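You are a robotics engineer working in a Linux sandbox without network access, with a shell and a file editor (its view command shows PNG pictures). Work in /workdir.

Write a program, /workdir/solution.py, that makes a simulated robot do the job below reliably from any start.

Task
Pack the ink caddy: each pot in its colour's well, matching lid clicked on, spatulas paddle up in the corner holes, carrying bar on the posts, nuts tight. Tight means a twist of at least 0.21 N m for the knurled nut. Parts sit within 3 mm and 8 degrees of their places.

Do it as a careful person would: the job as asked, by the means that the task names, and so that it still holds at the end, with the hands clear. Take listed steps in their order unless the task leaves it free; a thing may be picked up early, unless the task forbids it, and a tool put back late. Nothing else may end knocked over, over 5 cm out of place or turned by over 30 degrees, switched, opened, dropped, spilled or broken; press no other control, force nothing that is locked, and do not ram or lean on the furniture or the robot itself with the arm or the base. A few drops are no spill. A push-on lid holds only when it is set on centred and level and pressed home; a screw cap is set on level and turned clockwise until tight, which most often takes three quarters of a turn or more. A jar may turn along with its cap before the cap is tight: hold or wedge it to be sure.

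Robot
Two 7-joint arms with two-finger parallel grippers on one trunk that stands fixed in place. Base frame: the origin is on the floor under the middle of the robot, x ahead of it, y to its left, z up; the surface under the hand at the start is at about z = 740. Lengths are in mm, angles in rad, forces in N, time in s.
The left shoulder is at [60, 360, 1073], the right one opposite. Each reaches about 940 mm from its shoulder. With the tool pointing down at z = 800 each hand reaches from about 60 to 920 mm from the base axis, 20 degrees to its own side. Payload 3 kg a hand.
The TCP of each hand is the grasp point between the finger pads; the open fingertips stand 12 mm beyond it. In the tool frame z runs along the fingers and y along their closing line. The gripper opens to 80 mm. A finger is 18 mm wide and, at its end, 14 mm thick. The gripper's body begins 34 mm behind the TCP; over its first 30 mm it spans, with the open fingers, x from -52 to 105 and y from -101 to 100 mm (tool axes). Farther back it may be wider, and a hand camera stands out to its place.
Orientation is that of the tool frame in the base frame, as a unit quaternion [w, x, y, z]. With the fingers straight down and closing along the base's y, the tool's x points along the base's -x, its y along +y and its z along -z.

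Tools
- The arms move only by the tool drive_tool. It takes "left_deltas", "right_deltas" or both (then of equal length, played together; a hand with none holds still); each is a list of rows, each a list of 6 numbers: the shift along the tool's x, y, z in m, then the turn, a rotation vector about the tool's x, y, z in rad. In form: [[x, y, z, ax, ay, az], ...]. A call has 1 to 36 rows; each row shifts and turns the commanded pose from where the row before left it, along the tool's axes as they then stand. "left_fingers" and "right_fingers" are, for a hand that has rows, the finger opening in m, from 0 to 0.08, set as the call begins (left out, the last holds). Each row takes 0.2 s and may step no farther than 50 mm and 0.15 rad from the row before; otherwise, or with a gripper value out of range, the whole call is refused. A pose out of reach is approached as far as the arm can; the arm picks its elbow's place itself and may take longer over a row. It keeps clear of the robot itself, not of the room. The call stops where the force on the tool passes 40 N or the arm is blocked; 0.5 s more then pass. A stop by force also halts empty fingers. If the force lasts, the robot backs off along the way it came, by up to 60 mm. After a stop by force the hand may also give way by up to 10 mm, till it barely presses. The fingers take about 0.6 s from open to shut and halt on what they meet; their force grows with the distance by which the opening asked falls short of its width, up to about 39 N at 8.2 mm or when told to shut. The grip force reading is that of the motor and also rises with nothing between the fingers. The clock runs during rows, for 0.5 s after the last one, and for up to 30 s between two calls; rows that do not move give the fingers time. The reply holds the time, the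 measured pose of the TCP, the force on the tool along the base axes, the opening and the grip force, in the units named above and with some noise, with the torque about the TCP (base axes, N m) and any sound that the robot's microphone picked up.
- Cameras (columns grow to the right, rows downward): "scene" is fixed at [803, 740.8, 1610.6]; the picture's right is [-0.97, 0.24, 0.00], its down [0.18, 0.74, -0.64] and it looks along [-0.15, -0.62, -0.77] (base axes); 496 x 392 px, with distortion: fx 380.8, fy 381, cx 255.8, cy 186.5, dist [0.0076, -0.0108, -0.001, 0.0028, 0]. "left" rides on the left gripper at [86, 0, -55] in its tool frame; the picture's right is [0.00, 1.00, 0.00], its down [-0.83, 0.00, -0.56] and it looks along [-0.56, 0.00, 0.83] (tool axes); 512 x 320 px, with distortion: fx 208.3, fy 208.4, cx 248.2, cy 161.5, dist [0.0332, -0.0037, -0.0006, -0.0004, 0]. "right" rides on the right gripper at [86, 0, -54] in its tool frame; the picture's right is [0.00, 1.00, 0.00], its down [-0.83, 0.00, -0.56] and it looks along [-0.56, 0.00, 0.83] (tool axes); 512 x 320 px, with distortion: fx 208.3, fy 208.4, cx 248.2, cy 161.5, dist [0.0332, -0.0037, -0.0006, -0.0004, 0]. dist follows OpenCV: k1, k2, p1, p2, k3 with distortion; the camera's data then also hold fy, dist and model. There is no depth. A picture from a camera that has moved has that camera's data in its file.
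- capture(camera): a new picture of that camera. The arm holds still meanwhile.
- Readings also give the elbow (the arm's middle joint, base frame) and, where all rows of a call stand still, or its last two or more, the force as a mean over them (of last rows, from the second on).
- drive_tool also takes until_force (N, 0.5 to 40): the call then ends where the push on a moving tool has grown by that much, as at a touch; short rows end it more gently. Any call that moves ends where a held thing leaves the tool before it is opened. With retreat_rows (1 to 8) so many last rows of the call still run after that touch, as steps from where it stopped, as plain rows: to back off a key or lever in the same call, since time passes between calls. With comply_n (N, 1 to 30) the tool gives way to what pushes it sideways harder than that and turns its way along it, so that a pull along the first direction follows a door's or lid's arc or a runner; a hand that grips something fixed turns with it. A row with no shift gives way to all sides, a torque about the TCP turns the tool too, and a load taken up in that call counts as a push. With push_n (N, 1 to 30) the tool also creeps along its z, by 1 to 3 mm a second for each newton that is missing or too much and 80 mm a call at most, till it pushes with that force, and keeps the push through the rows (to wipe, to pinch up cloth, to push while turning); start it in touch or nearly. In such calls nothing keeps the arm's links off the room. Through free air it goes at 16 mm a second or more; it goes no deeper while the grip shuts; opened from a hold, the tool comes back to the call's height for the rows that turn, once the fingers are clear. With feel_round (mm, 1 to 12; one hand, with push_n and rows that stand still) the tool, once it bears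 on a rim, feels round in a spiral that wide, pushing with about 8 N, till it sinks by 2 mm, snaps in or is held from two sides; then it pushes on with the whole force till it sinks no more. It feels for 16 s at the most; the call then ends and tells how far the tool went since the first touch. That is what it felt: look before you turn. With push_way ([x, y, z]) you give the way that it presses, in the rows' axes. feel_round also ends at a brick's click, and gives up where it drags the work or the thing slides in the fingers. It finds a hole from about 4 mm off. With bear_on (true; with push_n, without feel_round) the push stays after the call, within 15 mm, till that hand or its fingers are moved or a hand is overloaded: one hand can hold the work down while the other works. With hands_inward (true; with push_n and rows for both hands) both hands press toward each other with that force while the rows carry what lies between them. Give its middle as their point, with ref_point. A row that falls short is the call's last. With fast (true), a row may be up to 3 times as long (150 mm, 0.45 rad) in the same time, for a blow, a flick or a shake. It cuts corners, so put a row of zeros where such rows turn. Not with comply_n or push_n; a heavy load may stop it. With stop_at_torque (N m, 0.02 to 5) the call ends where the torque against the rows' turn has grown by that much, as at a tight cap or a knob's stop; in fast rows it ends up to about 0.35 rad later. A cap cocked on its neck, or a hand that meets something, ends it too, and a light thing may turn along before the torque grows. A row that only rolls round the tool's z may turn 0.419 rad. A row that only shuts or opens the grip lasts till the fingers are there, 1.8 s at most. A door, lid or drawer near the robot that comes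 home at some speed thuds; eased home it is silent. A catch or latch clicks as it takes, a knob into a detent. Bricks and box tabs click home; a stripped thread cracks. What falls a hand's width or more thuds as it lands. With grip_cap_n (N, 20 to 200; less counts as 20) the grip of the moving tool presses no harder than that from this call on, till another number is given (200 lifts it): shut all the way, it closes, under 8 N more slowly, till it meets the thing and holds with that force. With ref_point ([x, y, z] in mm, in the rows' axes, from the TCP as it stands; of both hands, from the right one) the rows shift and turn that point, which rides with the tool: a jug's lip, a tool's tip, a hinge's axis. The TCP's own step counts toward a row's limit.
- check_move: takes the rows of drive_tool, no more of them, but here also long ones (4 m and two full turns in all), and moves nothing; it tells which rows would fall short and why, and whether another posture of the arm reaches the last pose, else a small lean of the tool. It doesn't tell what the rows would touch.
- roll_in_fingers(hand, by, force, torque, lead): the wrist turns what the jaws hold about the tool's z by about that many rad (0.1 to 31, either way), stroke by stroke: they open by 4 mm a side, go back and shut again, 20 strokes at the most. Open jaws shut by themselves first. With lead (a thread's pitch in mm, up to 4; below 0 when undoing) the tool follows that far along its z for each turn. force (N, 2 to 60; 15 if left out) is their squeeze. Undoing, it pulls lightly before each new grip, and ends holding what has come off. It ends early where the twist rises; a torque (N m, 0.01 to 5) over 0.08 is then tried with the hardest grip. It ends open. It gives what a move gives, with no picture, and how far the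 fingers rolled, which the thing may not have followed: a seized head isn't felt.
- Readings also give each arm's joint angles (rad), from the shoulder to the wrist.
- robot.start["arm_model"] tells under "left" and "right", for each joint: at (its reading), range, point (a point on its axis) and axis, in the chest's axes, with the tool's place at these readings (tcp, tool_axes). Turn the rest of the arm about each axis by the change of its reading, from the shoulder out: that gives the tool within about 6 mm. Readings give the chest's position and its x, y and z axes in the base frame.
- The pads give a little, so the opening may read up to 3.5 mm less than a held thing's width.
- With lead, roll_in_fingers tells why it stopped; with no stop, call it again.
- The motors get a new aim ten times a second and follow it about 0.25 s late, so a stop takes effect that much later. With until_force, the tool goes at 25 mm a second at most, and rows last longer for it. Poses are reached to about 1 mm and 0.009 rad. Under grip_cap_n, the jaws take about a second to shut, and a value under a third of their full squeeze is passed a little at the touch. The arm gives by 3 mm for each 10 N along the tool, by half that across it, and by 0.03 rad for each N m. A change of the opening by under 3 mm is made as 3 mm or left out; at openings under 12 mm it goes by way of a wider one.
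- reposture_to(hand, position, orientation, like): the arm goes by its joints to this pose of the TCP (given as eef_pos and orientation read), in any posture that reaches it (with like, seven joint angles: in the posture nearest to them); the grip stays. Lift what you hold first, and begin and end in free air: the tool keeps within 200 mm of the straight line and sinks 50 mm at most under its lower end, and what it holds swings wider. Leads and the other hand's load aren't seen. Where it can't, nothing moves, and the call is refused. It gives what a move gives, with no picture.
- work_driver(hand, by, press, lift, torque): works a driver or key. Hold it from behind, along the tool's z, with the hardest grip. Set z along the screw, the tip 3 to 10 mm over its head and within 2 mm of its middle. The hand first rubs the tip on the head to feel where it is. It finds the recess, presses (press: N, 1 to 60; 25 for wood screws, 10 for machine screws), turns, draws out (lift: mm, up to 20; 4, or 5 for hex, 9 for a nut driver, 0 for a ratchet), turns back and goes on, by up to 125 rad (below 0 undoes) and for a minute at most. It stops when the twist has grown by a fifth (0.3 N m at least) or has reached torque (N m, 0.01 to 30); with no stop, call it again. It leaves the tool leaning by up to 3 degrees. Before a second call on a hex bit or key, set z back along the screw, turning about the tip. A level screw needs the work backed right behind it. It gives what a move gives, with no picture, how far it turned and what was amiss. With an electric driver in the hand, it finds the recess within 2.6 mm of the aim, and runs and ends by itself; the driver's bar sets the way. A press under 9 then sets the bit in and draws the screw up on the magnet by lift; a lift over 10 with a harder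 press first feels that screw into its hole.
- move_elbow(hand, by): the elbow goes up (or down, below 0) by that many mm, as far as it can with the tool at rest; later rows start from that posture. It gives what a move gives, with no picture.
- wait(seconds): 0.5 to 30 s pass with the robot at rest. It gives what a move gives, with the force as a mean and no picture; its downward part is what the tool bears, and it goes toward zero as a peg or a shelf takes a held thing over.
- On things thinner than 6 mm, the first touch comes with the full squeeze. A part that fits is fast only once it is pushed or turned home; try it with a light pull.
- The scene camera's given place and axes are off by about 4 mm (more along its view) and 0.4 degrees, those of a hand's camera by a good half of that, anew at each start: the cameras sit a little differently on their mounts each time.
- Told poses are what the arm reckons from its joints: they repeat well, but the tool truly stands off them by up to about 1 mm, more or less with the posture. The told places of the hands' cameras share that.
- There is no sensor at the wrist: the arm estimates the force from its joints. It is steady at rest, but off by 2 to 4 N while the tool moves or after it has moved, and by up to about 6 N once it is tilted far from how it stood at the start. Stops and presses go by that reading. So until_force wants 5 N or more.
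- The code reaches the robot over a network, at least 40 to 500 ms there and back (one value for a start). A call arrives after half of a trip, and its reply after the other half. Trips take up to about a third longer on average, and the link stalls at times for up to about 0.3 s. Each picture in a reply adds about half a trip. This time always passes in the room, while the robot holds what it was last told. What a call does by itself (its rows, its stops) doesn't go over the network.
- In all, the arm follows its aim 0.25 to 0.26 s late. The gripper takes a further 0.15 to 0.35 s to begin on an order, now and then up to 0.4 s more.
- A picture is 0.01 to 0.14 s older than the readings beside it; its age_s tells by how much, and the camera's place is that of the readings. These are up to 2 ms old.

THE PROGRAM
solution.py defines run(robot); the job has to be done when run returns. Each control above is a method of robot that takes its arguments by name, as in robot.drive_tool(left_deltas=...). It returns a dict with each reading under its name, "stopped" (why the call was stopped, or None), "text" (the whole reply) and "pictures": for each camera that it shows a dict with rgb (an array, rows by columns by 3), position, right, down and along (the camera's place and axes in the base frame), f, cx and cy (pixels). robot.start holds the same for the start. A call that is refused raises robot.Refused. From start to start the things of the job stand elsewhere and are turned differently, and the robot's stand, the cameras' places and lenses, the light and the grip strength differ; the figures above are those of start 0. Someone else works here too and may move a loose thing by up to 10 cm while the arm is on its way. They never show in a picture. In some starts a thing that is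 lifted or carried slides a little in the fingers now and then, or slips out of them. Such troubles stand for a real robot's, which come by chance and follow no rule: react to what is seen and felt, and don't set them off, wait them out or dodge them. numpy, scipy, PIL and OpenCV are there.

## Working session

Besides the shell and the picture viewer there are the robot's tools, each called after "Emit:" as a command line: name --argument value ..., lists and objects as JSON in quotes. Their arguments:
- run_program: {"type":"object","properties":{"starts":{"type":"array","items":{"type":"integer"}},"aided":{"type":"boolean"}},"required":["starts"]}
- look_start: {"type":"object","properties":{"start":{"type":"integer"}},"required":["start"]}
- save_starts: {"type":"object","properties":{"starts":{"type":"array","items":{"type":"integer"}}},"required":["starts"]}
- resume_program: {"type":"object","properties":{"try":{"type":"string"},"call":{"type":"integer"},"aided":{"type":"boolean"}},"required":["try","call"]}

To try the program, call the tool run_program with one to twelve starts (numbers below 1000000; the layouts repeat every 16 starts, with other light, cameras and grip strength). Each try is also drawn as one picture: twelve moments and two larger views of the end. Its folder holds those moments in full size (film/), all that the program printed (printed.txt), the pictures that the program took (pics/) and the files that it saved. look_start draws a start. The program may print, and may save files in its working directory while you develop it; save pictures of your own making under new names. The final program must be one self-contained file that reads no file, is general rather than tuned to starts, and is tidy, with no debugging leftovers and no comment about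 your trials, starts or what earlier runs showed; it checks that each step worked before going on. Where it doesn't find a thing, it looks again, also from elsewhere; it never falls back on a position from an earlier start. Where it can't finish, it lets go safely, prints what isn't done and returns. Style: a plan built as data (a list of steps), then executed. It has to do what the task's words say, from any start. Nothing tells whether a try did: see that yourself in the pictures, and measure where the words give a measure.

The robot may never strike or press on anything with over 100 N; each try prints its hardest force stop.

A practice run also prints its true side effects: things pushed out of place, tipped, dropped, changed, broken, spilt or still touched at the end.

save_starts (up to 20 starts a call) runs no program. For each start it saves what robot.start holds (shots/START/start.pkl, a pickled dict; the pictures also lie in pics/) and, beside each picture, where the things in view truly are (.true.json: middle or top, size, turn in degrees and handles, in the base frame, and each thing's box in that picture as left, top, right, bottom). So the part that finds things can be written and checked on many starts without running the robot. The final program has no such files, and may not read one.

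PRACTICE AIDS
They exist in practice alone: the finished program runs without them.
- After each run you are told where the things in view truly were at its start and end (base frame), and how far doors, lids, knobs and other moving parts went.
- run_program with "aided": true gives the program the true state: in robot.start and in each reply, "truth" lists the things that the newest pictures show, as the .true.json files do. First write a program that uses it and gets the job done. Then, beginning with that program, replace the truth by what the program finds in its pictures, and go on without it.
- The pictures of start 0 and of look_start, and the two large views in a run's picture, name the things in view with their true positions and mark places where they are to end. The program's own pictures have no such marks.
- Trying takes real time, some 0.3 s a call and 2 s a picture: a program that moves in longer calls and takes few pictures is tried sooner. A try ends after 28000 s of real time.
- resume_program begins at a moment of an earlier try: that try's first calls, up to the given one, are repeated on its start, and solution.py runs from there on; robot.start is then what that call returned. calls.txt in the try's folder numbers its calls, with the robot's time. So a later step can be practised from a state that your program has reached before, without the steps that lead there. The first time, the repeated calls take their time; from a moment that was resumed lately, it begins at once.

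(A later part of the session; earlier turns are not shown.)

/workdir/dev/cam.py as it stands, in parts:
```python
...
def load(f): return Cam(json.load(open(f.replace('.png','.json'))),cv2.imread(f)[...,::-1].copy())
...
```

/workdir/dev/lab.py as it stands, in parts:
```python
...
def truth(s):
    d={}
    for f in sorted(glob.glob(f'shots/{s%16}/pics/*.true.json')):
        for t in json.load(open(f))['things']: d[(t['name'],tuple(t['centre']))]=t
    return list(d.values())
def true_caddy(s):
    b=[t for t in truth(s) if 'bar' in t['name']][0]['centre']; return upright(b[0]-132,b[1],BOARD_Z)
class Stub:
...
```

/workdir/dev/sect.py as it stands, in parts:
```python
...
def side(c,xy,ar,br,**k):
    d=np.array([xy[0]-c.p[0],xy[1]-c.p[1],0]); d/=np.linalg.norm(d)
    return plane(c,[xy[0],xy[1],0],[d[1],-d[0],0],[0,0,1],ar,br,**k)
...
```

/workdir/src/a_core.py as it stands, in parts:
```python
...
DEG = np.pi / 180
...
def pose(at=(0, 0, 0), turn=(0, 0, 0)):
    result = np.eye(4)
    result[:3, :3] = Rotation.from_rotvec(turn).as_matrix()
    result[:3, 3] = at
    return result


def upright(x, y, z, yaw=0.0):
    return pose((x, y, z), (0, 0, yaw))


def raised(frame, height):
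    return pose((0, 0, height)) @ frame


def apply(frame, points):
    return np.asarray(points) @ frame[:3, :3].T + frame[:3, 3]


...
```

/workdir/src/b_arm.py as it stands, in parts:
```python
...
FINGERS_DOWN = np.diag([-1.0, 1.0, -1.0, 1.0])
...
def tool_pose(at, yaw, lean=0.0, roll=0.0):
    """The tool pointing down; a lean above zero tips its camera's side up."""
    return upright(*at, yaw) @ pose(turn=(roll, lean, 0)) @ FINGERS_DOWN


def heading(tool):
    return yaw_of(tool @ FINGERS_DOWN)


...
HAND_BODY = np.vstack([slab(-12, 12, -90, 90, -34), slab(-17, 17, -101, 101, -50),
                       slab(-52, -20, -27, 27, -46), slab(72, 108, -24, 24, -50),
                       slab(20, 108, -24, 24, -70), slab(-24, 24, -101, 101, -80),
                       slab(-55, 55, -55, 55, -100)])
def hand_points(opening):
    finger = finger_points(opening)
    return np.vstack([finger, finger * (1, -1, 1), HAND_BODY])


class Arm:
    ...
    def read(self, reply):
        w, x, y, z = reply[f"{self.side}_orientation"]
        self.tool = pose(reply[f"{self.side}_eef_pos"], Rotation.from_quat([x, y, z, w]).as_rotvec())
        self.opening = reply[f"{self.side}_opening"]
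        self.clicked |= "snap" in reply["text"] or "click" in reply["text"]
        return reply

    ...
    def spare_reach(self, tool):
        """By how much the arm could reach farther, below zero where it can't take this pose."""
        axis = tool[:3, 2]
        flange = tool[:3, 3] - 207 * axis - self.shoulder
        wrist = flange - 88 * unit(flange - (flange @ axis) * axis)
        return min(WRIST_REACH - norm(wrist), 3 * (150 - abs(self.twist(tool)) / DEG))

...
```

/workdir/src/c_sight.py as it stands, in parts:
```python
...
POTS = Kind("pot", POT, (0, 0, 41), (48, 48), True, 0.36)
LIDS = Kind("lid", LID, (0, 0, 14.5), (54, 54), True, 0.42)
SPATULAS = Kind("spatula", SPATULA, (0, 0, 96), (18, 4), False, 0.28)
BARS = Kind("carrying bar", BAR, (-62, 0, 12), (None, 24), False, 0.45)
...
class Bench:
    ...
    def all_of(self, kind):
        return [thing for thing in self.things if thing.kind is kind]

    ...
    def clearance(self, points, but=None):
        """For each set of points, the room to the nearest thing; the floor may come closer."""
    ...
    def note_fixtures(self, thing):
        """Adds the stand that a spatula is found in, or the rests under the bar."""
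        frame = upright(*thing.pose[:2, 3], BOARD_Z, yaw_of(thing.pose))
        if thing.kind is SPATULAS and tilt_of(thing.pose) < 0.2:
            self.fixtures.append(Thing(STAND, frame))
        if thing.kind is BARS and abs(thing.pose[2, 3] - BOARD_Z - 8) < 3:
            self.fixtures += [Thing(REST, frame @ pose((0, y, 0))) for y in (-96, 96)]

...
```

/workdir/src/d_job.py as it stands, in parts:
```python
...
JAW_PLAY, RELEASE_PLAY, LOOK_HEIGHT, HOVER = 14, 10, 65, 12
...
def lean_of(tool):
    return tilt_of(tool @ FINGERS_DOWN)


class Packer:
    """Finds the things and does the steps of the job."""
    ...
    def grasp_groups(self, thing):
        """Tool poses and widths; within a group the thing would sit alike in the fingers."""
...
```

```bash
cd /workdir && cat src/d_job.py
```

```text
# ---------------------------------------------------------------- the work

# frame: where a thing is to stand, in the caddy or in the base frame; entry: how far above that
# it begins to engage; turns: the ways it may be turned there, each with its cost; lean: how far
# the tool may lean.
Place = namedtuple("Place", "frame in_caddy entry turns lean")
Grasp = namedtuple("Grasp", "cost arm tool width")
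Step = namedtuple("Step", "stage action thing place")

ANY_WAY = [(0, upright(0, 0, 0, yaw * DEG)) for yaw in range(0, 360, 10)]
LENGTHWISE = ANY_WAY[::18]
LENGTHWISE_FIRST = LENGTHWISE + [(30, turn) for _, turn in ANY_WAY]
LEANS = np.array([0, 8, -8, 16, -16, 24, -24]) * DEG
JAW_PLAY, RELEASE_PLAY, LOOK_HEIGHT, HOVER = 14, 10, 65, 12
LID_Z = FLOOR + 42.5
NUT_TORQUE, NUT_PITCH = 0.3, 1.25


def caddy_place(at, z, entry, turns=ANY_WAY, lean=60 * DEG):
    return Place(pose((*at, z)), True, entry, turns, lean)


def lean_of(tool):
    return tilt_of(tool @ FINGERS_DOWN)


class Packer:
    """Finds the things and does the steps of the job."""

    def __init__(self, robot):
        self.robot, self.bench = robot, Bench()
        self.arms = [Arm(robot, side) for side in ("right", "left")]
        self.held, self.grip, self.width = None, None, None
        self.wells = {}

    # ------------------------------------------------------------ looking

    def use(self, arm):
        for other in self.arms:
            if other is not arm:
                other.park()
        self.arm = arm

    def look_at(self, target, twist, distance):
        self.arm.travel(self.arm.viewpoint(target, twist * DEG * self.arm.outward, distance),
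                        within=10, opening=80)
        return self.arm.look()

    def locate_caddy(self):
        """Looks for the caddy in the first pictures, then from above the table."""
        def views():
            yield [View(picture) for picture in self.robot.start["pictures"].values()]
            for arm in self.arms:
                self.use(arm)
                yield [self.look_at((x, 150 * arm.outward, TABLE_Z), 45, 350) for x in (480, 720)]

        for group in views():
            found = max((find_caddy(view, (650, 0), (450, 650), np.arange(0, 360, 4) * DEG)
                         for view in group), key=lambda found: found.support * (found.count > 300))
            if found.support > 0.5:
                return upright(*found.pose[:2, 3], BOARD_Z, yaw_of(found.pose))
        raise Trouble("the caddy is not found")

    def calibrate_arm(self):
        """Calibrates the arm's camera on the caddy; returns the pictures that this took."""
        bench, views = self.bench, []
        for twists in ((135, 45, -45, -135), (-90, 0, 90)):
            target = bench.caddy.pose[:3, 3] + (0, 30 * self.arm.outward, DECK)
            views += [self.look_at(target, twist, (190, 150)[i % 2]) for i, twist in enumerate(twists)]
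            try:
                self.arm.mount, bench.caddy.pose = calibrate(views, bench.caddy.pose)
            except Trouble:
                views = views[-1:]
                found = find_caddy(views[0], target[:2], (300, 350), np.arange(0, 360, 4) * DEG)
                bench.caddy.pose = upright(*found.pose[:2, 3], BOARD_Z, yaw_of(found.pose))
                continue
            for view in views:
                view.set_mount(self.arm.mount)
            return views
        raise Trouble(f"the {self.arm.side} camera cannot be calibrated")

    def side_views(self, twists=(-60, 45, 120)):
        """Pictures of the arm's side of the board and of the table in front of it."""
        middle, side = self.bench.caddy.pose[:3, 3], self.arm.outward
        targets = ((0, 320 * side, 20), (0, 320 * side, 20), (-190, 100 * side, 10))
        return [self.look_at(middle + target, twist, 240) for target, twist in zip(targets, twists)]

    def survey(self):
        bench, views = self.bench, []
        bench.caddy.pose = self.locate_caddy()
        for arm in self.arms:
            self.use(arm)
            views += self.calibrate_arm() + self.side_views()
        middle = bench.caddy.pose[:3, 3]
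        guess = Chart(views, middle[:2], (450, 650), 3).match(
            BOARD.top(), TABLE_Z, yaws=np.arange(-30, 31) * DEG)[0][0]
        board = fit(BOARD, guess, views, (5, 5, 0, 0, 0, 0.02), reaches=(6, 4, 2, 2))
        if board.support < 0.3:
            raise Trouble("the board is not found")
        bench.board.pose = board.pose
        misfits = [colour_misfit(COLOURS, views, bench.caddy.pose @ pose((*well, 0)), WELL_PAINT)
                   for well in WELLS]
        self.wells = {list(COLOURS)[index]: well
                      for well, index in zip(WELLS, linear_sum_assignment(misfits)[1])}
        bench.take_stock(views, middle - (50, 0, 0), (320, 560))
        self.hunt()

    def hunt(self):
        """Looks for what is missing: where it was last seen, then all over the table."""
        bench = self.bench
        for thing in bench.missing():
            if thing.pose is None and thing.last_seen is not None:
                at = np.append(thing.last_seen[:2], BOARD_Z + 20)
                if norm((at - self.arm.shoulder)[:2]) > 800:
                    self.use(min(self.arms, key=lambda arm: norm(at - arm.shoulder)))
                twists = sorted((-100, 0, 100), key=lambda twist: abs(
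                    twist * DEG * self.arm.outward - self.arm.twist(self.arm.tool)))
                views = [self.look_at(at, twist, 220) for twist in twists]
                bench.check(views, at, 200)
                bench.take_stock(views, at, (200, 200))
        if bench.missing():
            views = []
            for arm in sorted(self.arms, key=lambda arm: arm is not self.arm):
                self.use(arm)
                views += self.side_views((-120, 0, 60))
                views.append(self.look_at(bench.caddy.pose[:3, 3] + DECK * UP, 0, 240))
            bench.check(views, bench.caddy.pose[:3, 3], 600)
            bench.take_stock(views, bench.caddy.pose[:3, 3] - (50, 0, 0), (380, 620))

    def measure_grip(self, view):
        """Finds from a picture how the held thing sits in the fingers."""
        tool, thing = self.arm.tool, self.held
        guess = tool @ self.grip
        swung = [tool @ pose(turn=(0, angle * DEG, 0)) @ self.grip for angle in range(-30, 31, 3)]
        shifts = lattice((9, 1), (0, 1), (12, 1)) @ tool[:3, :3].T
        others = self.bench.around(tool[:3, 3], 60, thing)
        fits = [fit(thing.shape, start, [view], (1.5, 0.7, 2, 0.02, 0.05, 0.02), others, tool)
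                for start in [guess] + search(thing.shape, swung, shifts, [view], others)]
        best = max(fits, key=lambda found: found.support + 0.03 * (found is fits[0]))
        if best.support < 0.7 * thing.kind.sure:
            raise Trouble(f"the {thing} is not seen in the fingers")
        self.grip = inverse(tool) @ best.pose

    # ------------------------------------------------------------ choosing how to hold things

    def rate(self, arm, tools, opening, thing):
        """What each tool pose costs in lean, turn, reach and room; infinite where it won't do."""
        costs = np.full(len(tools), np.inf)
        spare = np.array([arm.spare_reach(tool) for tool in tools])
        usable = np.flatnonzero(spare > 0)
        if len(usable):
            hand = hand_points(opening)
            room = self.bench.clearance(np.array([apply(tools[i], hand) for i in usable]), thing)
            effort = np.array([0.4 * lean_of(tools[i]) + 0.02 * abs(arm.twist(tools[i]) - arm.twist(arm.tool))
                               for i in usable]) / DEG
            cost = effort + 3 * (9 - room).clip(0) + 0.15 * (25 - spare[usable]).clip(0)
            costs[usable] = np.where(room > 2.5, cost, np.inf)
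        return costs

    def grasp_groups(self, thing):
        """Tool poses and widths; within a group the thing would sit alike in the fingers."""
        kind, frame = thing.kind, thing.pose

        def off_floor(tool, width):
            fingers = apply(tool, hand_points(width + JAW_PLAY)[:-len(HAND_BODY)])
            lift = next((lift for lift in np.arange(0, 12, 0.5)
                         if self.bench.floor_gap(fingers + lift * UP).min() > 2.4), 0)
            return raised(tool, lift)

        if tilt_of(frame) > 0.15:
            at, toward = middle_of(kind.shape, frame), np.arctan2(frame[1, 2], frame[0, 2])
            for way in (0, np.pi):
                for lean in np.arange(-48, 49, 8) * DEG:
                    yield [off_floor(tool_pose(at, toward + way, lean), kind.widths[0])], kind.widths[0]
            return
        for lean in LEANS:
            yaws = [range(0, 360, 10)] if kind.round else [[0], [90], [180], [270]]
            for group in yaws:
                width = kind.widths[group[0] // 90 % 2]
                angles = {"roll" if kind is BARS else "lean": lean}
                if width:
                    holds = [frame @ upright(0, 0, 0, yaw * DEG) @ pose(kind.hold) for yaw in group]
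                    yield [off_floor(tool_pose(hold[:3, 3], yaw_of(hold), **angles), width)
                           for hold in holds], width

    @staticmethod
    def grip_from(tool, thing):
        """How a thing sits in the fingers once they have shut on it."""
        if thing.kind is BARS:
            tool = tool_pose(tool[:3, 3], heading(tool))
        grip = inverse(tool) @ thing.pose
        return pose((0, -apply(grip, thing.kind.hold[2] * UP)[1], 0)) @ grip

    def goal(self, thing, place, turn):
        frame = self.bench.caddy.pose @ place.frame if place.in_caddy else place.frame
        return frame @ turn if tilt_of(turn) < 0.01 else settled(thing.shape, turn, frame[:2, 3], frame[2, 3])

    def placing(self, arm, thing, grip, width, place):
        """The best turn in which to set a thing down, and its cost."""
        options = [(extra, turn, self.goal(thing, place, turn) @ inverse(grip)) for extra, turn in place.turns]
        options = [option for option in options if lean_of(option[2]) < place.lean]
        if not options:
            return np.inf, None
        extras, turns, tools = zip(*options)
        costs = self.rate(arm, tools, width + RELEASE_PLAY, thing) + extras
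        return costs.min(), turns[costs.argmin()]

    def choose(self, thing, place):
        """The best grasp with which one arm can take a thing to a place, or None."""
        best = Grasp(np.inf, None, None, None)
        for tools, width in self.grasp_groups(thing):
            for arm in self.arms:
                cost = 5 * (arm is not self.arm)
                if cost + 0.4 * lean_of(tools[0]) / DEG < best.cost:
                    costs = self.rate(arm, tools, width + JAW_PLAY, thing)
                    tool, cost = tools[costs.argmin()], cost + costs.min()
                    if cost < best.cost:
                        cost += self.placing(arm, thing, self.grip_from(tool, thing), width, place)[0]
                    if cost < best.cost:
                        best = Grasp(cost, arm, tool, width)
        return best if best.arm else None

    def free_places(self, thing, near):
        """Roomy places on the board or just before it, the handiest for both arms first."""
        bench, ranked = self.bench, []
        yaw = wrap(yaw_of(bench.board.pose), np.pi)
        foot = apply(upright(0, 0, 0, yaw), thing.shape.edges[:, 0]) * (1, 1, 0)
        shifts = lattice((330, 15), (420, 15), (0, 1))
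        spots = apply(upright(*bench.board.pose[:3, 3], yaw), shifts[shifts[:, 0] < BOARD_HALF[0]])
        spots = spots[[all(norm((spot - arm.shoulder)[:2]) < 780 for arm in self.arms) for spot in spots]]
        points = spots[:, None] + foot[::3]
        outside = (np.abs(apply(inverse(bench.board.pose), points)[..., :2]) - BOARD_HALF).max(axis=-1)
        for z, fits in ((BOARD_Z, outside.max(axis=1) < -8), (TABLE_Z, outside.min(axis=1) > 35)):
            room = np.full(fits.sum(), 45.0)
            for other in bench.around(bench.board.pose[:3, 3], 900, thing):
                room = np.minimum(room, other.distance(points[fits] + (BOARD_Z + 3 - TABLE_Z) * UP).min(axis=1))
            ranked += [(norm((spot - near)[:2]) + 8 * (45 - free), upright(*spot[:2], z, yaw))
                       for spot, free in zip(spots[fits], room) if free > 20]
        turns = LENGTHWISE if thing.kind is BARS else ANY_WAY
        if thing.pose is None or tilt_of(thing.pose) > 0.15:
            turns = [(tilt, turn @ pose(turn=(0, tilt * DEG, 0)))
                     for tilt in (0, 10, 20, 30) for _, turn in turns[::2]]
        ranked.sort(key=lambda entry: entry[0])
        return [Place(frame, False, 0, turns, 50 * DEG) for _, frame in ranked[:40:5]]

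    def stopover(self, thing):
        """A free place to which an arm can take a thing."""
        for place in self.free_places(thing, thing.pose[:3, 3]):
            if self.choose(thing, place):
                return place
        raise Trouble(f"the {thing} cannot be gripped where it is")

    # ------------------------------------------------------------ picking and placing

    def approach(self, thing, place):
        """Brings a hand over a thing and looks; returns the grasp if all is still as planned."""
        grasp = self.choose(thing, place)
        if not grasp:
            return None
        self.use(grasp.arm)
        self.arm.travel(raised(grasp.tool, LOOK_HEIGHT), opening=grasp.width + JAW_PLAY + 8)
        view = self.arm.look()
        found = self.bench.measure(thing, [thing.pose], [view], 7.5)
        if found.support < 0.8 * thing.kind.sure:
            thing.lose()
            return None
        thing.pose = found.pose
        self.bench.check([view], grasp.tool[:3, 3], 150, thing)
        tool = min((tool for tools, _ in self.grasp_groups(thing) for tool in tools),
                   key=lambda tool: np.abs(tool - grasp.tool)[:3, :3].sum())
        if apart(tool, grasp.tool) > 12 or any(thing.last_seen is not None for thing in self.bench.missing()):
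            return None
        cost = self.rate(self.arm, [tool], grasp.width + JAW_PLAY, thing)[0]
        return grasp._replace(tool=tool) if np.isfinite(cost) else None

    def pick(self, thing, grasp):
        arm = self.arm
        arm.move(raised(grasp.tool, LOOK_HEIGHT - 15), within=0.8, opening=grasp.width + JAW_PLAY)
        arm.lower(arm.tool[2, 3] - grasp.tool[2, 3])
        if arm.tool[2, 3] > grasp.tool[2, 3] + 3:
            raise Trouble(f"the hand met something above the {thing}")
        arm.drive(opening=0)
        if abs(arm.opening - grasp.width + 1) > 4:
            raise Trouble(f"the fingers missed the {thing}")
        self.held, self.grip, self.width = thing, self.grip_from(arm.tool, thing), grasp.width
        thing.packed = False

    def carry(self, goal):
        """Takes the held thing to the goal, as high as what lies on the way calls for."""
        arm, thing = self.arm, self.held
        load = np.vstack([apply(self.grip, thing.shape.edges[:, 0]), hand_points(self.width)[::2]])
        count = 3 + int(apart(arm.tool, goal) / 14 + 8 * abs(arm.twist(goal) - arm.twist(arm.tool)))
        way = np.array([apply(tool, load) - tool[2, 3] * UP
                        for tool in arm.between(arm.tool, goal, np.linspace(0, 1, count))])
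        height = max(arm.tool[2, 3] + 15, goal[2, 3])
        for points in way:
            while self.bench.clearance(points + height * UP, thing) < 11 or (
                    self.bench.floor_gap(points + height * UP).min() < 11):
                height += 4
        arm.travel(goal, height, step=36)

    def aim(self, place, turn):
        """Looks and corrects until the held thing hangs right over its place; returns the turn."""
        arm, thing = self.arm, self.held
        for _ in range(4):
            view = arm.look()
            self.measure_grip(view)
            thing.pose = arm.tool @ self.grip
            if place.in_caddy and not self.bench.measure_caddy(view):
                raise Trouble("the caddy is not where it was")
            hover = raised(self.goal(thing, place, turn) @ inverse(self.grip), place.entry + HOVER)
            change = inverse(arm.tool) @ hover
            far = norm(change[:3, 3]) > 5 or norm(turn_of(change)) > 0.05
            if far and not np.isfinite(self.rate(arm, [raised(hover, -place.entry - HOVER)],
                                                 self.width + RELEASE_PLAY, thing)[0]):
                raise Trouble(f"the {thing} has shifted too far in the fingers")
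            arm.move(hover, within=0.5, step=20)
            if not far:
                return
        raise Trouble(f"the {thing} does not keep still in the fingers")

    def insert(self, place):
        """Carries the held thing to a place and lowers it until it bears there."""
        arm, thing = self.arm, self.held
        cost, turn = self.placing(arm, thing, self.grip, self.width, place)
        if not np.isfinite(cost):
            raise Trouble(f"the {thing} cannot be set down as it is held")
        self.carry(raised(self.goal(thing, place, turn) @ inverse(self.grip), place.entry + HOVER))
        for nudge in ((0, 0), (0, 0), (1.2, 0), (-1.2, 0), (0, 1.2), (0, -1.2)):
            self.aim(place, turn)
            if any(nudge):
                arm.move(arm.tool @ pose((*nudge, 0)), within=0.5)
            goal, hover = self.goal(thing, place, turn), arm.tool
            touched = arm.lower(place.entry + HOVER + 8, step=3)
            if abs((arm.tool @ self.grip)[2, 3] - goal[2, 3]) > 1.8:
                self.measure_grip(arm.look())
            if touched and (arm.tool @ self.grip)[2, 3] - goal[2, 3] < 2.2:
                return goal
            arm.move(hover, step=20)
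        raise Trouble(f"the {thing} does not go into its place")

    def let_go(self, frame):
        thing, self.held = self.held, None
        thing.pose = frame
        self.arm.drive(opening=self.width + RELEASE_PLAY)
        self.arm.move(raised(self.arm.tool, LOOK_HEIGHT), within=15, step=25)

    def confirm(self, thing, goal, place):
        """Looks whether a thing that was let go stands as it should."""
        view = self.arm.look()
        if place.in_caddy:
            offset = inverse(self.bench.caddy.pose) @ goal
            self.bench.measure_caddy(view)
            goal = self.bench.caddy.pose @ offset
        guess = goal if tilt_of(goal) < 0.1 else pose(place.frame[:3, 3])
        found = self.bench.measure(thing, [guess], [view], 2.5 if place.in_caddy else 12.5)
        if found.support < 0.7 * thing.kind.sure:
            thing.lose()
            raise Trouble(f"the {thing} is not where it was let go")
        thing.pose = found.pose
        if place.in_caddy and (norm(found.pose[:3, 3] - goal[:3, 3]) > 3 or tilt_of(found.pose) > 8 * DEG):
            raise Trouble(f"the {thing} does not sit right")
        thing.packed = place.in_caddy

    def fetch(self, thing, place):
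        """Gets a thing into a hand that can take it to the place, by way of a stopover if need be."""
        for _ in range(6):
            if thing.pose is None or any(other.last_seen is not None for other in self.bench.missing()):
                self.hunt()
                for other in self.bench.missing():
                    other.last_seen = None
            if thing.pose is None:
                raise Trouble(f"the {thing} is not found")
            target = place if self.choose(thing, place) else self.stopover(thing)
            grasp = self.approach(thing, target)
            if grasp:
                self.pick(thing, grasp)
                if target is place:
                    return
                self.set_down(target)
        raise Trouble(f"the {thing} cannot be fetched")

    def set_down(self, place):
        thing = self.held
        goal = self.insert(place)
        self.let_go(goal)
        self.confirm(thing, goal, place)

    def recover(self):
        """After trouble: frees the hand, setting down what it holds, and lifts it clear."""
        arm, thing = self.arm, self.held
        if thing and arm.drive()and abs(arm.opening - self.width + 1) < 4:
            thing.pose = arm.tool @ self.grip
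            for place in self.free_places(thing, arm.tool[:3, 3]):
                if np.isfinite(self.placing(arm, thing, self.grip, self.width, place)[0]):
                    try:
                        return self.set_down(place)
                    except Trouble:
                        break
        if self.held:
            if abs(arm.opening - self.width + 1) < 4:
                arm.lower(arm.tool[2, 3] - TABLE_Z)
            self.held, thing.pose = None, arm.tool @ self.grip
            thing.lose()
        arm.drive(opening=arm.opening + RELEASE_PLAY + 3)
        arm.drive(raised(arm.tool, max(0, TRAVEL_Z - arm.tool[2, 3])), step=25)

    # ------------------------------------------------------------ the steps

    def lay_aside(self, bar, _):
        """Moves the bar away from the caddy while the hand can still get at it."""
        if bar.pose is None or self.bench.caddy.distance(apply(bar.pose, BAR.edges[:, 0])).min() < 90:
            if bar.pose is None:
                self.hunt()
            if bar.pose is None:
                raise Trouble("the carrying bar is not found")
            self.seat(bar, self.stopover(bar))

    def seat(self, thing, place):
        self.fetch(thing, place)
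        self.set_down(place)

    def click_on(self, lid, place):
        """Sets a lid on its pot and presses it home with the shut fingers."""
        self.fetch(lid, place)
        arm = self.arm
        arm.clicked = False
        self.set_down(place)
        tips = apply(arm.tool, hand_points(0))
        tip = tips[tips[:, 2] < tips[:, 2].min() + 0.5].mean(axis=0)
        above = pose(apply(lid.pose, (0, 0, 19)) - tip) @ arm.tool
        for force in (30, 34):
            if not arm.clicked:
                arm.move(raised(above, 20), opening=0, within=5)
                arm.move(above, within=1)
                arm.lower(35, force, step=2)
                arm.drive(raised(arm.tool, 50), step=25)
        if not arm.clicked:
            lid.packed = False
            raise Trouble(f"the {lid} does not click on")

    def screw_on(self, nut, place):
        """Sets a nut on its stud and turns it down until it is tight."""
        self.fetch(nut, place)
        arm = self.arm
        goal = self.insert(place)
        seated = raised(goal, SHOULDER + 11 - place.frame[2, 3])
        for _ in range(8):
            reply = arm.read(self.robot.roll_in_fingers(
                hand=arm.side, by=12.5, force=15, torque=NUT_TORQUE, lead=NUT_PITCH))
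            if "rose to the torque" in reply["text"]:
                break
        else:
            self.let_go(goal)
            raise Trouble("the nut does not come tight")
        height = (arm.tool @ self.grip)[2, 3] - seated[2, 3]
        self.let_go(seated)
        if height > 3:
            raise Trouble("the nut jams before it is down")
        self.confirm(nut, seated, place)

    def plan(self):
        """The job as a list of steps."""
        bench = self.bench
        bar = bench.all_of(BARS)[0]
        pots, lids = (sorted(bench.all_of(kind), key=lambda thing: way * apply(
            bench.caddy.pose, (*self.wells[thing.colour], 0))[1]) for kind, way in ((POTS, 1), (LIDS, -1)))

        def paired(kind, seats):
            things, spots = bench.all_of(kind), apply(bench.caddy.pose, [(*seat, 0) for seat in seats])
            ways = [[0 if thing.pose is None else norm(thing.pose[:3, 3] - spot) ** 2 for thing in things]
                    for spot in spots]
            pairs = zip(*linear_sum_assignment(ways))
            return [(things[j], seats[i]) for i, j in sorted(pairs, key=lambda pair: spots[pair[0], 1])]

        return [
            Step(0, self.lay_aside, bar, None),
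            *[Step(1, self.seat, pot, caddy_place(self.wells[pot.colour], FLOOR, DECK - FLOOR)) for pot in pots],
            *[Step(2, self.click_on, lid, caddy_place(self.wells[lid.colour], LID_Z, 8)) for lid in lids],
            *[Step(3, self.seat, spatula, caddy_place(hole, FLOOR, DECK - FLOOR, LENGTHWISE_FIRST))
              for spatula, hole in paired(SPATULAS, HOLES)],
            Step(4, self.seat, bar, caddy_place((0, 0), SHOULDER, STUD_TIP - SHOULDER, LENGTHWISE)),
            *[Step(5, self.screw_on, nut, caddy_place(post, STUD_TIP - 3, 3, lean=3 * DEG))
              for nut, post in paired(NUTS, POSTS)[::-1]],
        ]

    def execute(self, steps):
        """Does the steps stage by stage, taking up failed ones again; returns those left undone."""
        for stage in sorted({step.stage for step in steps}):
            troubles = {}
            for _ in range(4):
                for step in [step for step in steps if step.stage == stage]:
                    try:
                        step.action(step.thing, step.place)
                        steps = [other for other in steps if other is not step]
                    except Trouble as trouble:
                        troubles[step.thing] = trouble
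                        self.recover()
            stuck = [step.thing for step in steps if step.stage == stage]
            if stuck and stage > 0:
                for thing in stuck:
                    print("Giving up:", troubles[thing])
                break
        return [step for step in steps if step.place]


def run(robot):
    packer = Packer(robot)
    try:
        packer.survey()
        undone = [str(step.thing) for step in packer.execute(packer.plan())]
    except (Trouble, robot.Refused) as trouble:
        print("Giving up:", trouble)
        undone = [str(thing) for thing in packer.bench.things if not thing.packed]
        packer.recover()
    packer.arm.drive(raised(packer.arm.tool, max(0, TRAVEL_Z + 80 - packer.arm.tool[2, 3])), opening=80)
    print("Not done: " + ", ".join(undone) if undone else "The caddy is packed.")
```

```bash
cd /workdir && cat dev/lab.py dev/t_plan.py dev/shots.py && ls shots/2 shots/2/pics && cat shots/2/pics/*scene.true.json | head -60
```

```text
import time,pickle,json,glob,sys,os
for _f in sorted(glob.glob('src/[a-z]_*.py')): exec(compile(open(_f).read(),_f,'exec'))
np.set_printoptions(precision=2,suppress=True,linewidth=220)
def truth(s):
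    d={}
    for f in sorted(glob.glob(f'shots/{s%16}/pics/*.true.json')):
        for t in json.load(open(f))['things']: d[(t['name'],tuple(t['centre']))]=t
    return list(d.values())
def true_caddy(s):
    b=[t for t in truth(s) if 'bar' in t['name']][0]['centre']; return upright(b[0]-132,b[1],BOARD_Z)
class Stub:
    def __init__(s,start): s.start=start
    def capture(s,camera): return s.next
def load_views(run):
    log=pickle.load(open(f'runs/{run}/log.pkl','rb')); st=Stub(log[0][2]); arms={h:Arm(st,h) for h in('left','right')}; out=[]
    for i,(n,kw,r) in enumerate(log):
        if n=='capture' and kw['camera']!='scene':
            st.next=r; a=arms[kw['camera']]; v=a.look(); v.side=a.side; v.i=i; v.tool=a.tool; v.opening=a.opening; out.append(v)
        elif n not in('capture','check_move'):
            for a in arms.values(): a.read(r)
    return log,arms,out
def draw(view,items,scale=3,crop=None,others=(),size=None):
    """items: (shape,pose)"""
    im=view.rgb[...,::-1].astype(np.uint8)
    if crop is not None:
        c=view.pixels(np.array(crop[0],float)); h=crop[1]*view.focal[0]/max(30,((crop[0]-view.eye)@view.camera[:3,2])); scale=(size or 300)/(2*h); o=c-h; W=H=size or 300
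    else: o=np.zeros(2); H,W=[int(x*scale) for x in im.shape[:2]]
    M=np.array([[scale,0,-o[0]*scale],[0,scale,-o[1]*scale]]); im=cv2.warpAffine(im,M,(W,H),flags=cv2.INTER_CUBIC)
    for sh,fr in items:
        P,T=view.outline(sh,fr,others)
        if len(P):
            for u in (view.pixels(P)-o)*scale: cv2.circle(im,(int(u[0]*16),int(u[1]*16)),14,(255,255,0),-1,cv2.LINE_AA,4)
    cv2.putText(im,str(getattr(view,'i','')),(3,13),0,0.45,(0,255,255),1)
    return im
def sheet(ims,cols,name='view/a.png'):
    ims=list(ims)
    while len(ims)%cols: ims.append(np.zeros_like(ims[0]))
    cv2.imwrite(name,np.vstack([np.hstack(ims[i:i+cols]) for i in range(0,len(ims),cols)]))
def old_views(run):
    log=pickle.load(open(f'runs/{run}/log.pkl','rb')); st=Stub(pickle.load(open('shots/6/start.pkl','rb'))); arms={h:Arm(st,h) for h in('left','right')}; he=pickle.load(open('dev/he.pkl','rb')); out={}
    for h,d in (('left',he[:6]),('right',he[6:])): arms[h].mount=pose(d[:3],d[3:]/1000)
    for i,l in enumerate(log):
        if l['cam']=='scene': continue
        a=arms[l['cam']]; a.read(l); st.next=l; v=a.look(); v.side=a.side; v.i=i; v.tool=a.tool; v.opening=a.opening; v.tag=l['tag']; out[i]=v
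    return out
def survey_views(s):
    log,arms,views=load_views(f'008_start{s}')
    for v,(i,h,m) in zip(views,pickle.load(open('dev/mounts.pkl','rb'))[s]): v.set_mount(m)
    return views
exec(open('dev/lab.py').read())
np.set_printoptions(precision=0)
def T(t): return f"y{heading(t)/DEG:.0f} l{lean_of(t)/DEG:.0f}"
for s in map(int,sys.argv[1:]):
    st=Stub(pickle.load(open(f'shots/{s}/start.pkl','rb'))); p=Packer(st); b=p.bench; c=true_caddy(s); b.caddy.pose=c; b.board.pose=c@pose((-10,0,-12)); t0=time.time()
    p.wells=dict(zip(['pink','black','green','blue','yellow','red'],WELLS))
    for q in truth(s):
        n=q['name']; k=SPATULAS if 'spat' in n else POTS if 'pot' in n else LIDS if 'lid' in n else BARS
        t=[t for t in b.all_of(k) if t.pose is None and (t.colour or '') in n][0]; t.pose=upright(*q['centre'][:2],760 if k is BARS else 752); b.note_fixtures(t)
    b.all_of(LIDS)[5].pose=c@pose((60,-225,0)); b.all_of(NUTS)[0].pose=c@pose((-215,-40,-12)); b.all_of(NUTS)[1].pose=c@pose((-188,40,3),(0,-np.pi/2,0))@pose((0,0,-9))
    b.all_of(NUTS)[1].pose=settled(NUT,untwisted(b.all_of(NUTS)[1].pose),c[:2,3]+(-184,40),740)
    out=[]
    for step in p.plan():
        t=step.thing; line=str(t)[:3]+t.kind.name[0]
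        for _ in range(4):
            place=step.place if step.place and p.choose(t,step.place) else p.stopover(t)
            g=p.choose(t,place); p.arm=g.arm; g.arm.tool=g.tool; grip=p.grip_from(g.tool,t); cost,turn=p.placing(g.arm,t,grip,g.width,place); goal=p.goal(t,place,turn); tool=goal@inverse(grip); g.arm.tool=tool
            line+=f" {g.arm.side[0]}{g.cost:.0f}"+(f"({T(g.tool)}>{T(tool)})" if lean_of(g.tool)>.01 else '')+('' if place is step.place else f" via{goal[:3,3]}t{tilt_of(goal)/DEG:.0f}")
            t.pose=goal if tilt_of(goal)<.1 else pose(place.frame[:3,3])
            if place is step.place or not step.place: break
        out.append(line)
    print(s,round(time.time()-t0),' | '.join(out))
import sys,pickle,cv2,numpy as np
"""shots.py run scale cols [indices] -> view/a.png"""
log=pickle.load(open(f'runs/{sys.argv[1]}/log.pkl','rb')); sc=float(sys.argv[2]); cols=int(sys.argv[3])
idx=eval(sys.argv[4]) if len(sys.argv)>4 else range(len(log)); ims=[]
for i in idx:
    if i>=len(log): break
    n,kw,r=log[i]
    if n!='capture': continue
    im=r['pictures'][kw['camera']]['rgb'][...,::-1]; im=cv2.resize(im,(int(512*sc),int(320*sc)),interpolation=cv2.INTER_CUBIC if sc>1 else cv2.INTER_AREA)
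    cv2.putText(im,f"{i} {kw['camera']}",(4,14),0,0.5,(0,255,255),1); ims.append(im)
while len(ims)%cols: ims.append(np.zeros_like(ims[0]))
cv2.imwrite('view/a.png',np.vstack([np.hstack(ims[i:i+cols]) for i in range(0,len(ims),cols)]))
shots/2:
pics
start.pkl

shots/2/pics:
000_left.json
000_left.png
000_left.true.json
000_right.json
000_right.png
000_right.true.json
000_scene.json
000_scene.png
000_scene.true.json
{"time_s": 0.0, "things": [{"name": "red ink pot", "centre": [811.0, 285.0, 777.0], "size": [48.0, 48.0, 50.0], "yaw": -90.0, "tilt": 0, "foot_top_z": [752.0, 802.0], "box": [241, 291, 267, 328]}, {"name": "yellow ink pot", "centre": [603.0, 226.0, 777.0], "size": [48.0, 48.0, 50.0], "yaw": 162.0, "tilt": 0, "foot_top_z": [752.0, 802.0], "box": [310, 231, 334, 263]}, {"name": "blue ink pot", "centre": [699.0, 360.0, 777.0], "size": [48.0, 48.0, 50.0], "yaw": -91.0, "tilt": 0, "foot_top_z": [752.0, 802.0], "box": [312, 293, 341, 331]}, {"name": "green ink pot", "centre": [811.0, 370.0, 777.0], "size": [48.0, 48.0, 50.0], "yaw": -90.0, "tilt": 0, "foot_top_z": [752.0, 802.0], "box": [265, 325, 294, 365]}, {"name": "black ink pot", "centre": [721.0, 285.0, 777.0], "size": [48.0, 48.0, 50.0], "yaw": -90.0, "tilt": 0, "foot_top_z": [752.0, 802.0], "box": [281, 271, 306, 307]}, {"name": "pink ink pot", "centre": [594.0, 293.0, 777.0], "size": [48.0, 48.0, 50.0], "yaw": -92.0, "tilt": 0, "foot_top_z": [752.0, 802.0], "box": [333, 249, 360, 282]}, {"name": "pot spatula", "centre": [666.0, 455.0, 810.0], "size": [18.0, 12.0, 116.0], "yaw": -90.0, "tilt": 0, "foot_top_z": [752.0, 868.0], "box": [372, 307, 391, 348]}, {"name": "pot spatula", "centre": [741.0, 455.0, 810.0], "size": [18.0, 12.0, 116.0], "yaw": -90.0, "tilt": 0, "foot_top_z": [752.0, 868.0], "box": [339, 328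, 355, 370]}, {"name": "pot spatula", "centre": [666.0, -340.0, 810.0], "size": [18.0, 12.0, 116.0], "yaw": -90.0, "tilt": 0, "foot_top_z": [752.0, 868.0], "box": [178, 107, 186, 140]}, {"name": "pot spatula", "centre": [741.0, -340.0, 810.0], "size": [18.0, 12.0, 116.0], "yaw": -90.0, "tilt": 0, "foot_top_z": [752.0, 868.0], "box": [154, 115, 162, 147]}, {"name": "carrying bar", "centre": [883.0, 60.0, 765.0], "size": [304.0, 24.0, 11.0], "yaw": -90.0, "tilt": 0, "foot_top_z": [760.0, 771.0], "box": [139, 210, 207, 308]}, {"name": "red lid", "centre": [631.0, -253.0, 758.0], "size": [54.0, 54.0, 13.0], "yaw": -90.0, "tilt": 0, "foot_top_z": [752.0, 765.0], "box": [199, 146, 217, 159]}, {"name": "yellow lid", "centre": [861.0, -259.0, 758.0], "size": [54.0, 54.0, 13.0], "yaw": 4.0, "tilt": 0, "foot_top_z": [752.0, 765.0], "box": [119, 169, 141, 185]}, {"name": "blue lid", "centre": [649.0, -171.0, 758.0], "size": [54.0, 54.0, 13.0], "yaw": 100.0, "tilt": 0, "foot_top_z": [752.0, 765.0], "box": [205, 161, 226, 176]}, {"name": "green lid", "centre": [721.0, -165.0, 758.0], "size": [54.0, 54.0, 13.0], "yaw": -90.0, "tilt": 0, "foot_top_z": [752.0, 765.0], "box": [182, 170, 203, 186]}, {"name": "black lid", "centre": [721.0, -253.0, 758.0], "size": [54.0, 54.0, 13.0], "yaw": -90.0, "tilt": 0, "foot_top_z": [752.0, 765.0], "box": [169, 154, 189, 169]}]}
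```

View /workdir/start0/pics/000_scene.png

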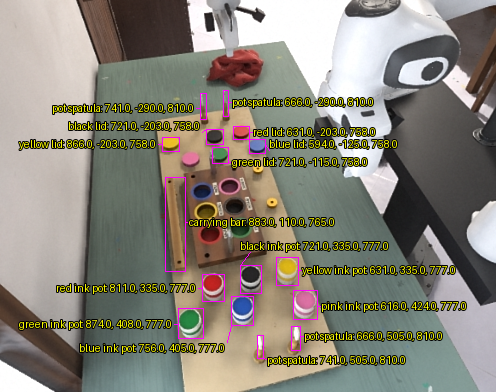

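```bash
cd /workdir && cat > dev/t_bar.py <<'E'
exec(open('dev/lab.py').read())
np.set_printoptions(precision=0)
for s in range(16):
    st=Stub(pickle.load(open(f'shots/{s}/start.pkl','rb'))); p=Packer(st); b=p.bench; c=true_caddy(s); b.caddy.pose=c; b.board.pose=c@pose((-10,0,-12))
    for q in truth(s):
        n=q['name']; k=SPATULAS if 'spat' in n else POTS if 'pot' in n else LIDS if 'lid' in n else BARS
        t=[t for t in b.all_of(k) if t.pose is None and (t.colour or '') in n][0]; t.pose=upright(*q['centre'][:2],760 if k is BARS else 752); b.note_fixtures(t)
    bar=b.all_of(BARS)[0]
    out=[]
    for tools,w in p.grasp_groups(bar):
        for a in p.arms:
            t=tools[0]; room=b.clearance(apply(t,hand_points(w+JAW_PLAY))[None],bar)[0]; sp=a.spare_reach(t)
            if sp>-25 and room>-2: out.append(f"{a.side[0]} y{heading(t)/DEG:.0f} l{lean_of(t)/DEG:.0f} z{t[2,3]:.0f} sp{sp:.0f} rm{room:.0f}")
    print(s,c[:2,3],p.arms[1].shoulder,' | '.join(out))
E
python3 dev/t_bar.py
```

```text
0 [751. 110.] [  60.  360. 1073.] l y-90 l8 z772 sp-25 rm9 | l y-90 l16 z776 sp-2 rm7
1 [701. 110.] [  60.  360. 1073.] l y-90 l0 z772 sp-1 rm11 | l y-90 l8 z772 sp23 rm9 | l y90 l8 z772 sp-21 rm9 | l y-90 l16 z776 sp46 rm7 | l y90 l16 z776 sp-21 rm7
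2 [751.  60.] [  60.  360. 1073.] l y-90 l16 z776 sp-15 rm7
3 [651. 110.] [  60.  360. 1073.] l y-90 l0 z772 sp46 rm11 | l y-90 l8 z772 sp71 rm9 | r y90 l8 z772 sp-14 rm9 | l y-90 l8 z772 sp19 rm10 | l y-90 l16 z776 sp93 rm7 | r y90 l16 z776 sp7 rm7 | l y-90 l16 z774 sp-10 rm9
4 [751. 110.] [  60.  360. 1073.] l y-90 l8 z772 sp-25 rm9 | l y-90 l16 z776 sp-2 rm7
5 [651. 110.] [  60.  360. 1073.] l y-90 l0 z772 sp46 rm11 | l y-90 l8 z772 sp71 rm9 | r y90 l8 z772 sp-14 rm9 | l y-90 l8 z772 sp19 rm10 | l y-90 l16 z776 sp93 rm7 | r y90 l16 z776 sp6 rm7 | l y-90 l16 z774 sp-10 rm9
6 [651.  10.] [  60.  360. 1073.] r y90 l0 z772 sp8 rm11 | l y-90 l0 z772 sp15 rm11 | r y90 l8 z772 sp-18 rm10 | l y-90 l8 z772 sp39 rm9 | r y90 l8 z772 sp31 rm9 | l y-90 l8 z772 sp-11 rm10 | l y-90 l16 z776 sp60 rm7 | r y90 l16 z776 sp52 rm7
7 [651.  10.] [  60.  360. 1073.] r y90 l0 z772 sp8 rm11 | l y-90 l0 z772 sp15 rm11 | r y90 l8 z772 sp-18 rm10 | l y-90 l8 z772 sp39 rm9 | r y90 l8 z772 sp31 rm9 | l y-90 l8 z772 sp-11 rm10 | l y-90 l16 z776 sp60 rm7 | r y90 l16 z776 sp52 rm7
8 [651.  60.] [  60.  360. 1073.] r y90 l0 z772 sp-13 rm11 | l y-90 l0 z772 sp32 rm11 | l y-90 l8 z772 sp56 rm9 | r y90 l8 z772 sp10 rm9 | l y-90 l8 z772 sp6 rm10 | l y-90 l16 z776 sp78 rm7 | r y90 l16 z776 sp31 rm7 | l y-90 l16 z774 sp-23 rm9
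9 [701.  10.] [  60.  360. 1073.] l y-90 l8 z772 sp-6 rm9 | r y90 l8 z772 sp-14 rm9 | l y-90 l16 z776 sp15 rm7 | r y90 l16 z776 sp8 rm7
10 [751. 160.] [  60.  360. 1073.] l y-90 l8 z772 sp-15 rm9 | l y-90 l16 z776 sp8 rm7 | l y90 l16 z776 sp-22 rm7
11 [701. 110.] [  60.  360. 1073.] l y-90 l0 z772 sp-2 rm11 | l y-90 l8 z772 sp23 rm9 | l y90 l8 z772 sp-21 rm9 | l y-90 l16 z776 sp45 rm7 | l y90 l16 z776 sp-21 rm7
12 [651. 110.] [  60.  360. 1073.] l y-90 l0 z772 sp46 rm11 | l y-90 l8 z772 sp71 rm9 | r y90 l8 z772 sp-14 rm9 | l y-90 l8 z772 sp19 rm10 | l y-90 l16 z776 sp93 rm7 | r y90 l16 z776 sp6 rm7 | l y-90 l16 z774 sp-10 rm9
13 [701.  60.] [  60.  360. 1073.] l y-90 l0 z772 sp-15 rm11 | l y-90 l8 z772 sp10 rm9 | l y-90 l16 z776 sp32 rm7 | r y90 l16 z776 sp-13 rm7
14 [701. 160.] [  60.  360. 1073.] l y90 l0 z772 sp-22 rm11 | l y-90 l0 z772 sp9 rm11 | l y-90 l8 z772 sp34 rm9 | l y90 l8 z772 sp-11 rm9 | l y-90 l8 z772 sp-19 rm10 | l y-90 l16 z776 sp56 rm7 | l y90 l16 z776 sp-11 rm7
15 [651.  60.] [  60.  360. 1073.] r y90 l0 z772 sp-13 rm11 | l y-90 l0 z772 sp32 rm11 | l y-90 l8 z772 sp57 rm9 | r y90 l8 z772 sp10 rm9 | l y-90 l8 z772 sp6 rm10 | l y-90 l16 z776 sp78 rm7 | r y90 l16 z776 sp31 rm7 | l y-90 l16 z774 sp-23 rm9
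```

```bash
cd /workdir && python3 - <<'E'
import re
p='src/b_arm.py'; s=open(p).read()
s=s.replace("return upright(*at, yaw) @ pose(turn=(roll, lean, 0)) @ FINGERS_DOWN","return upright(*at, yaw) @ pose(turn=(roll, 0, 0)) @ pose(turn=(0, lean, 0)) @ FINGERS_DOWN")
open(p,'w').write(s)
E
cat > dev/t_bar.py <<'E'
exec(open('dev/lab.py').read())
np.set_printoptions(precision=0)
for s in (2,0):
    st=Stub(pickle.load(open(f'shots/{s}/start.pkl','rb'))); p=Packer(st); b=p.bench; c=true_caddy(s); b.caddy.pose=c; b.board.pose=c@pose((-10,0,-12))
    for q in truth(s):
        n=q['name']; k=SPATULAS if 'spat' in n else POTS if 'pot' in n else LIDS if 'lid' in n else BARS
        t=[t for t in b.all_of(k) if t.pose is None and (t.colour or '') in n][0]; t.pose=upright(*q['centre'][:2],760 if k is BARS else 752); b.note_fixtures(t)
    bar=b.all_of(BARS)[0]; a=p.arms[1]
    for off in (62,75,120):
      for roll in (12,16,19):
        out=[]
        for lean in (0,-8,-16,-24):
          for r in (roll,-roll):
            t=tool_pose(bar.pose[:3,3]+(0,off,12),-np.pi/2,lean*DEG,r*DEG)
            f=apply(t,hand_points(36)[:-len(HAND_BODY)]); t=raised(t,max(0,754.5-f[:,2].min()))
            room=b.clearance(apply(t,hand_points(36))[None],bar)[0]; sp=a.spare_reach(t)
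            if sp>-40: out.append(f"r{r} l{lean} z{t[2,3]:.0f} sp{sp:.0f} rm{room:.0f}")
        print(s,off,' | '.join(out))
E
python3 dev/t_bar.py; ls runs/007_start6 runs/006_start6; cut -c1-200 runs/007_start6/calls.txt | head -60
```

```text
2 62 r12 l0 z773 sp-26 rm9 | r12 l-8 z774 sp-20 rm8 | r12 l-16 z775 sp-16 rm7 | r12 l-24 z775 sp-14 rm6
2 62 r16 l0 z775 sp-16 rm7 | r16 l-8 z776 sp-10 rm6 | r16 l-16 z777 sp-6 rm4 | r16 l-24 z777 sp-5 rm2
2 62 r19 l0 z776 sp-8 rm3 | r19 l-8 z777 sp-3 rm2 | r19 l-16 z778 sp1 rm1 | r19 l-24 z779 sp2 rm-2
2 75 r12 l0 z773 sp-23 rm6 | r12 l-8 z774 sp-17 rm8 | r12 l-16 z775 sp-13 rm7 | r12 l-24 z775 sp-12 rm6
2 75 r16 l0 z775 sp-12 rm6 | r16 l-8 z776 sp-6 rm6 | r16 l-16 z777 sp-3 rm4 | r16 l-24 z777 sp-2 rm2
2 75 r19 l0 z776 sp-4 rm3 | r19 l-8 z777 sp1 rm2 | r19 l-16 z778 sp4 rm1 | r19 l-24 z779 sp5 rm-2
2 120 r12 l0 z773 sp-12 rm9 | r12 l-8 z774 sp-7 rm7 | r12 l-16 z775 sp-5 rm6 | r12 l-24 z775 sp-4 rm6
2 120 r16 l0 z775 sp-1 rm5 | r16 l-8 z776 sp4 rm5 | r16 l-16 z777 sp6 rm4 | r16 l-24 z777 sp6 rm2
2 120 r19 l0 z776 sp7 rm3 | r19 l-8 z777 sp11 rm2 | r19 l-16 z778 sp13 rm1 | r19 l-24 z779 sp12 rm-2
0 62 r12 l0 z773 sp-13 rm9 | r12 l-8 z774 sp-9 rm8 | r12 l-16 z775 sp-6 rm7 | r12 l-24 z775 sp-5 rm6
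0 62 r16 l0 z775 sp-3 rm7 | r16 l-8 z776 sp2 rm6 | r16 l-16 z777 sp4 rm4 | r16 l-24 z777 sp4 rm2
0 62 r19 l0 z776 sp5 rm3 | r19 l-8 z777 sp9 rm2 | r19 l-16 z778 sp11 rm1 | r19 l-24 z779 sp11 rm-2
0 75 r12 l0 z773 sp-11 rm6 | r12 l-8 z774 sp-6 rm8 | r12 l-16 z775 sp-4 rm7 | r12 l-24 z775 sp-4 rm6
0 75 r16 l0 z775 sp0 rm6 | r16 l-8 z776 sp4 rm6 | r16 l-16 z777 sp6 rm4 | r16 l-24 z777 sp6 rm2
0 75 r19 l0 z776 sp8 rm3 | r19 l-8 z777 sp12 rm2 | r19 l-16 z778 sp13 rm1 | r19 l-24 z779 sp13 rm-2
0 120 r12 l0 z773 sp-2 rm9 | r12 l-8 z774 sp1 rm7 | r12 l-16 z775 sp2 rm6 | r12 l-24 z775 sp1 rm6
0 120 r16 l0 z775 sp9 rm5 | r16 l-8 z776 sp12 rm5 | r16 l-16 z777 sp12 rm4 | r16 l-24 z777 sp11 rm2
0 120 r19 l0 z776 sp16 rm3 | r19 l-8 z777 sp19 rm2 | r19 l-16 z778 sp20 rm1 | r19 l-24 z779 sp18 rm-2
runs/006_start6:
calls.txt
film
film.png
log.pkl
pics
printed.txt
solution.py

runs/007_start6:
calls.txt
film
film.png
log.pkl
pics
printed.txt
solution.py
1 2.9 s drive_tool
2 5.3 s drive_tool
3 8.3 s drive_tool
4 9.9 s drive_tool
5 10.4 s capture
6 12.1 s drive_tool
7 12.3 s capture
8 14.3 s drive_tool
9 14.6 s capture
10 16.2 s drive_tool
11 16.5 s capture
12 18.6 s drive_tool
13 20.2 s drive_tool
14 20.4 s capture
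15 22.4 s drive_tool
16 24.2 s drive_tool
17 25.9 s drive_tool
18 27.7 s drive_tool
19 29.2 s drive_tool
20 29.5 s capture
21 30.9 s drive_tool
22 32.3 s drive_tool
23 32.6 s capture
24 36.6 s drive_tool
25 39.2 s drive_tool
26 40.5 s drive_tool
27 40.8 s capture
28 42.5 s drive_tool
29 43.0 s capture
30 45.0 s drive_tool
31 45.2 s capture
32 46.9 s drive_tool
33 47.2 s capture
34 49.7 s drive_tool
35 51.3 s drive_tool
36 51.5 s capture
37 53.2 s drive_tool
38 54.8 s drive_tool
39 56.4 s drive_tool
40 57.9 s drive_tool
41 59.4 s drive_tool
42 61.0 s drive_tool
43 62.6 s drive_tool
44 64.2 s drive_tool
45 65.7 s drive_tool
46 66.0 s capture
47 68.2 s drive_tool
48 69.5 s drive_tool
49 69.8 s capture
50 74.5 s drive_tool
51 75.5 s drive_tool
52 75.7 s capture
53 77.4 s drive_tool
54 77.8 s capture
55 79.2 s drive_tool
56 79.5 s capture
57 81.4 s drive_tool
58 82.7 s drive_tool
59 83.0 s capture
60 85.2 s drive_tool
```

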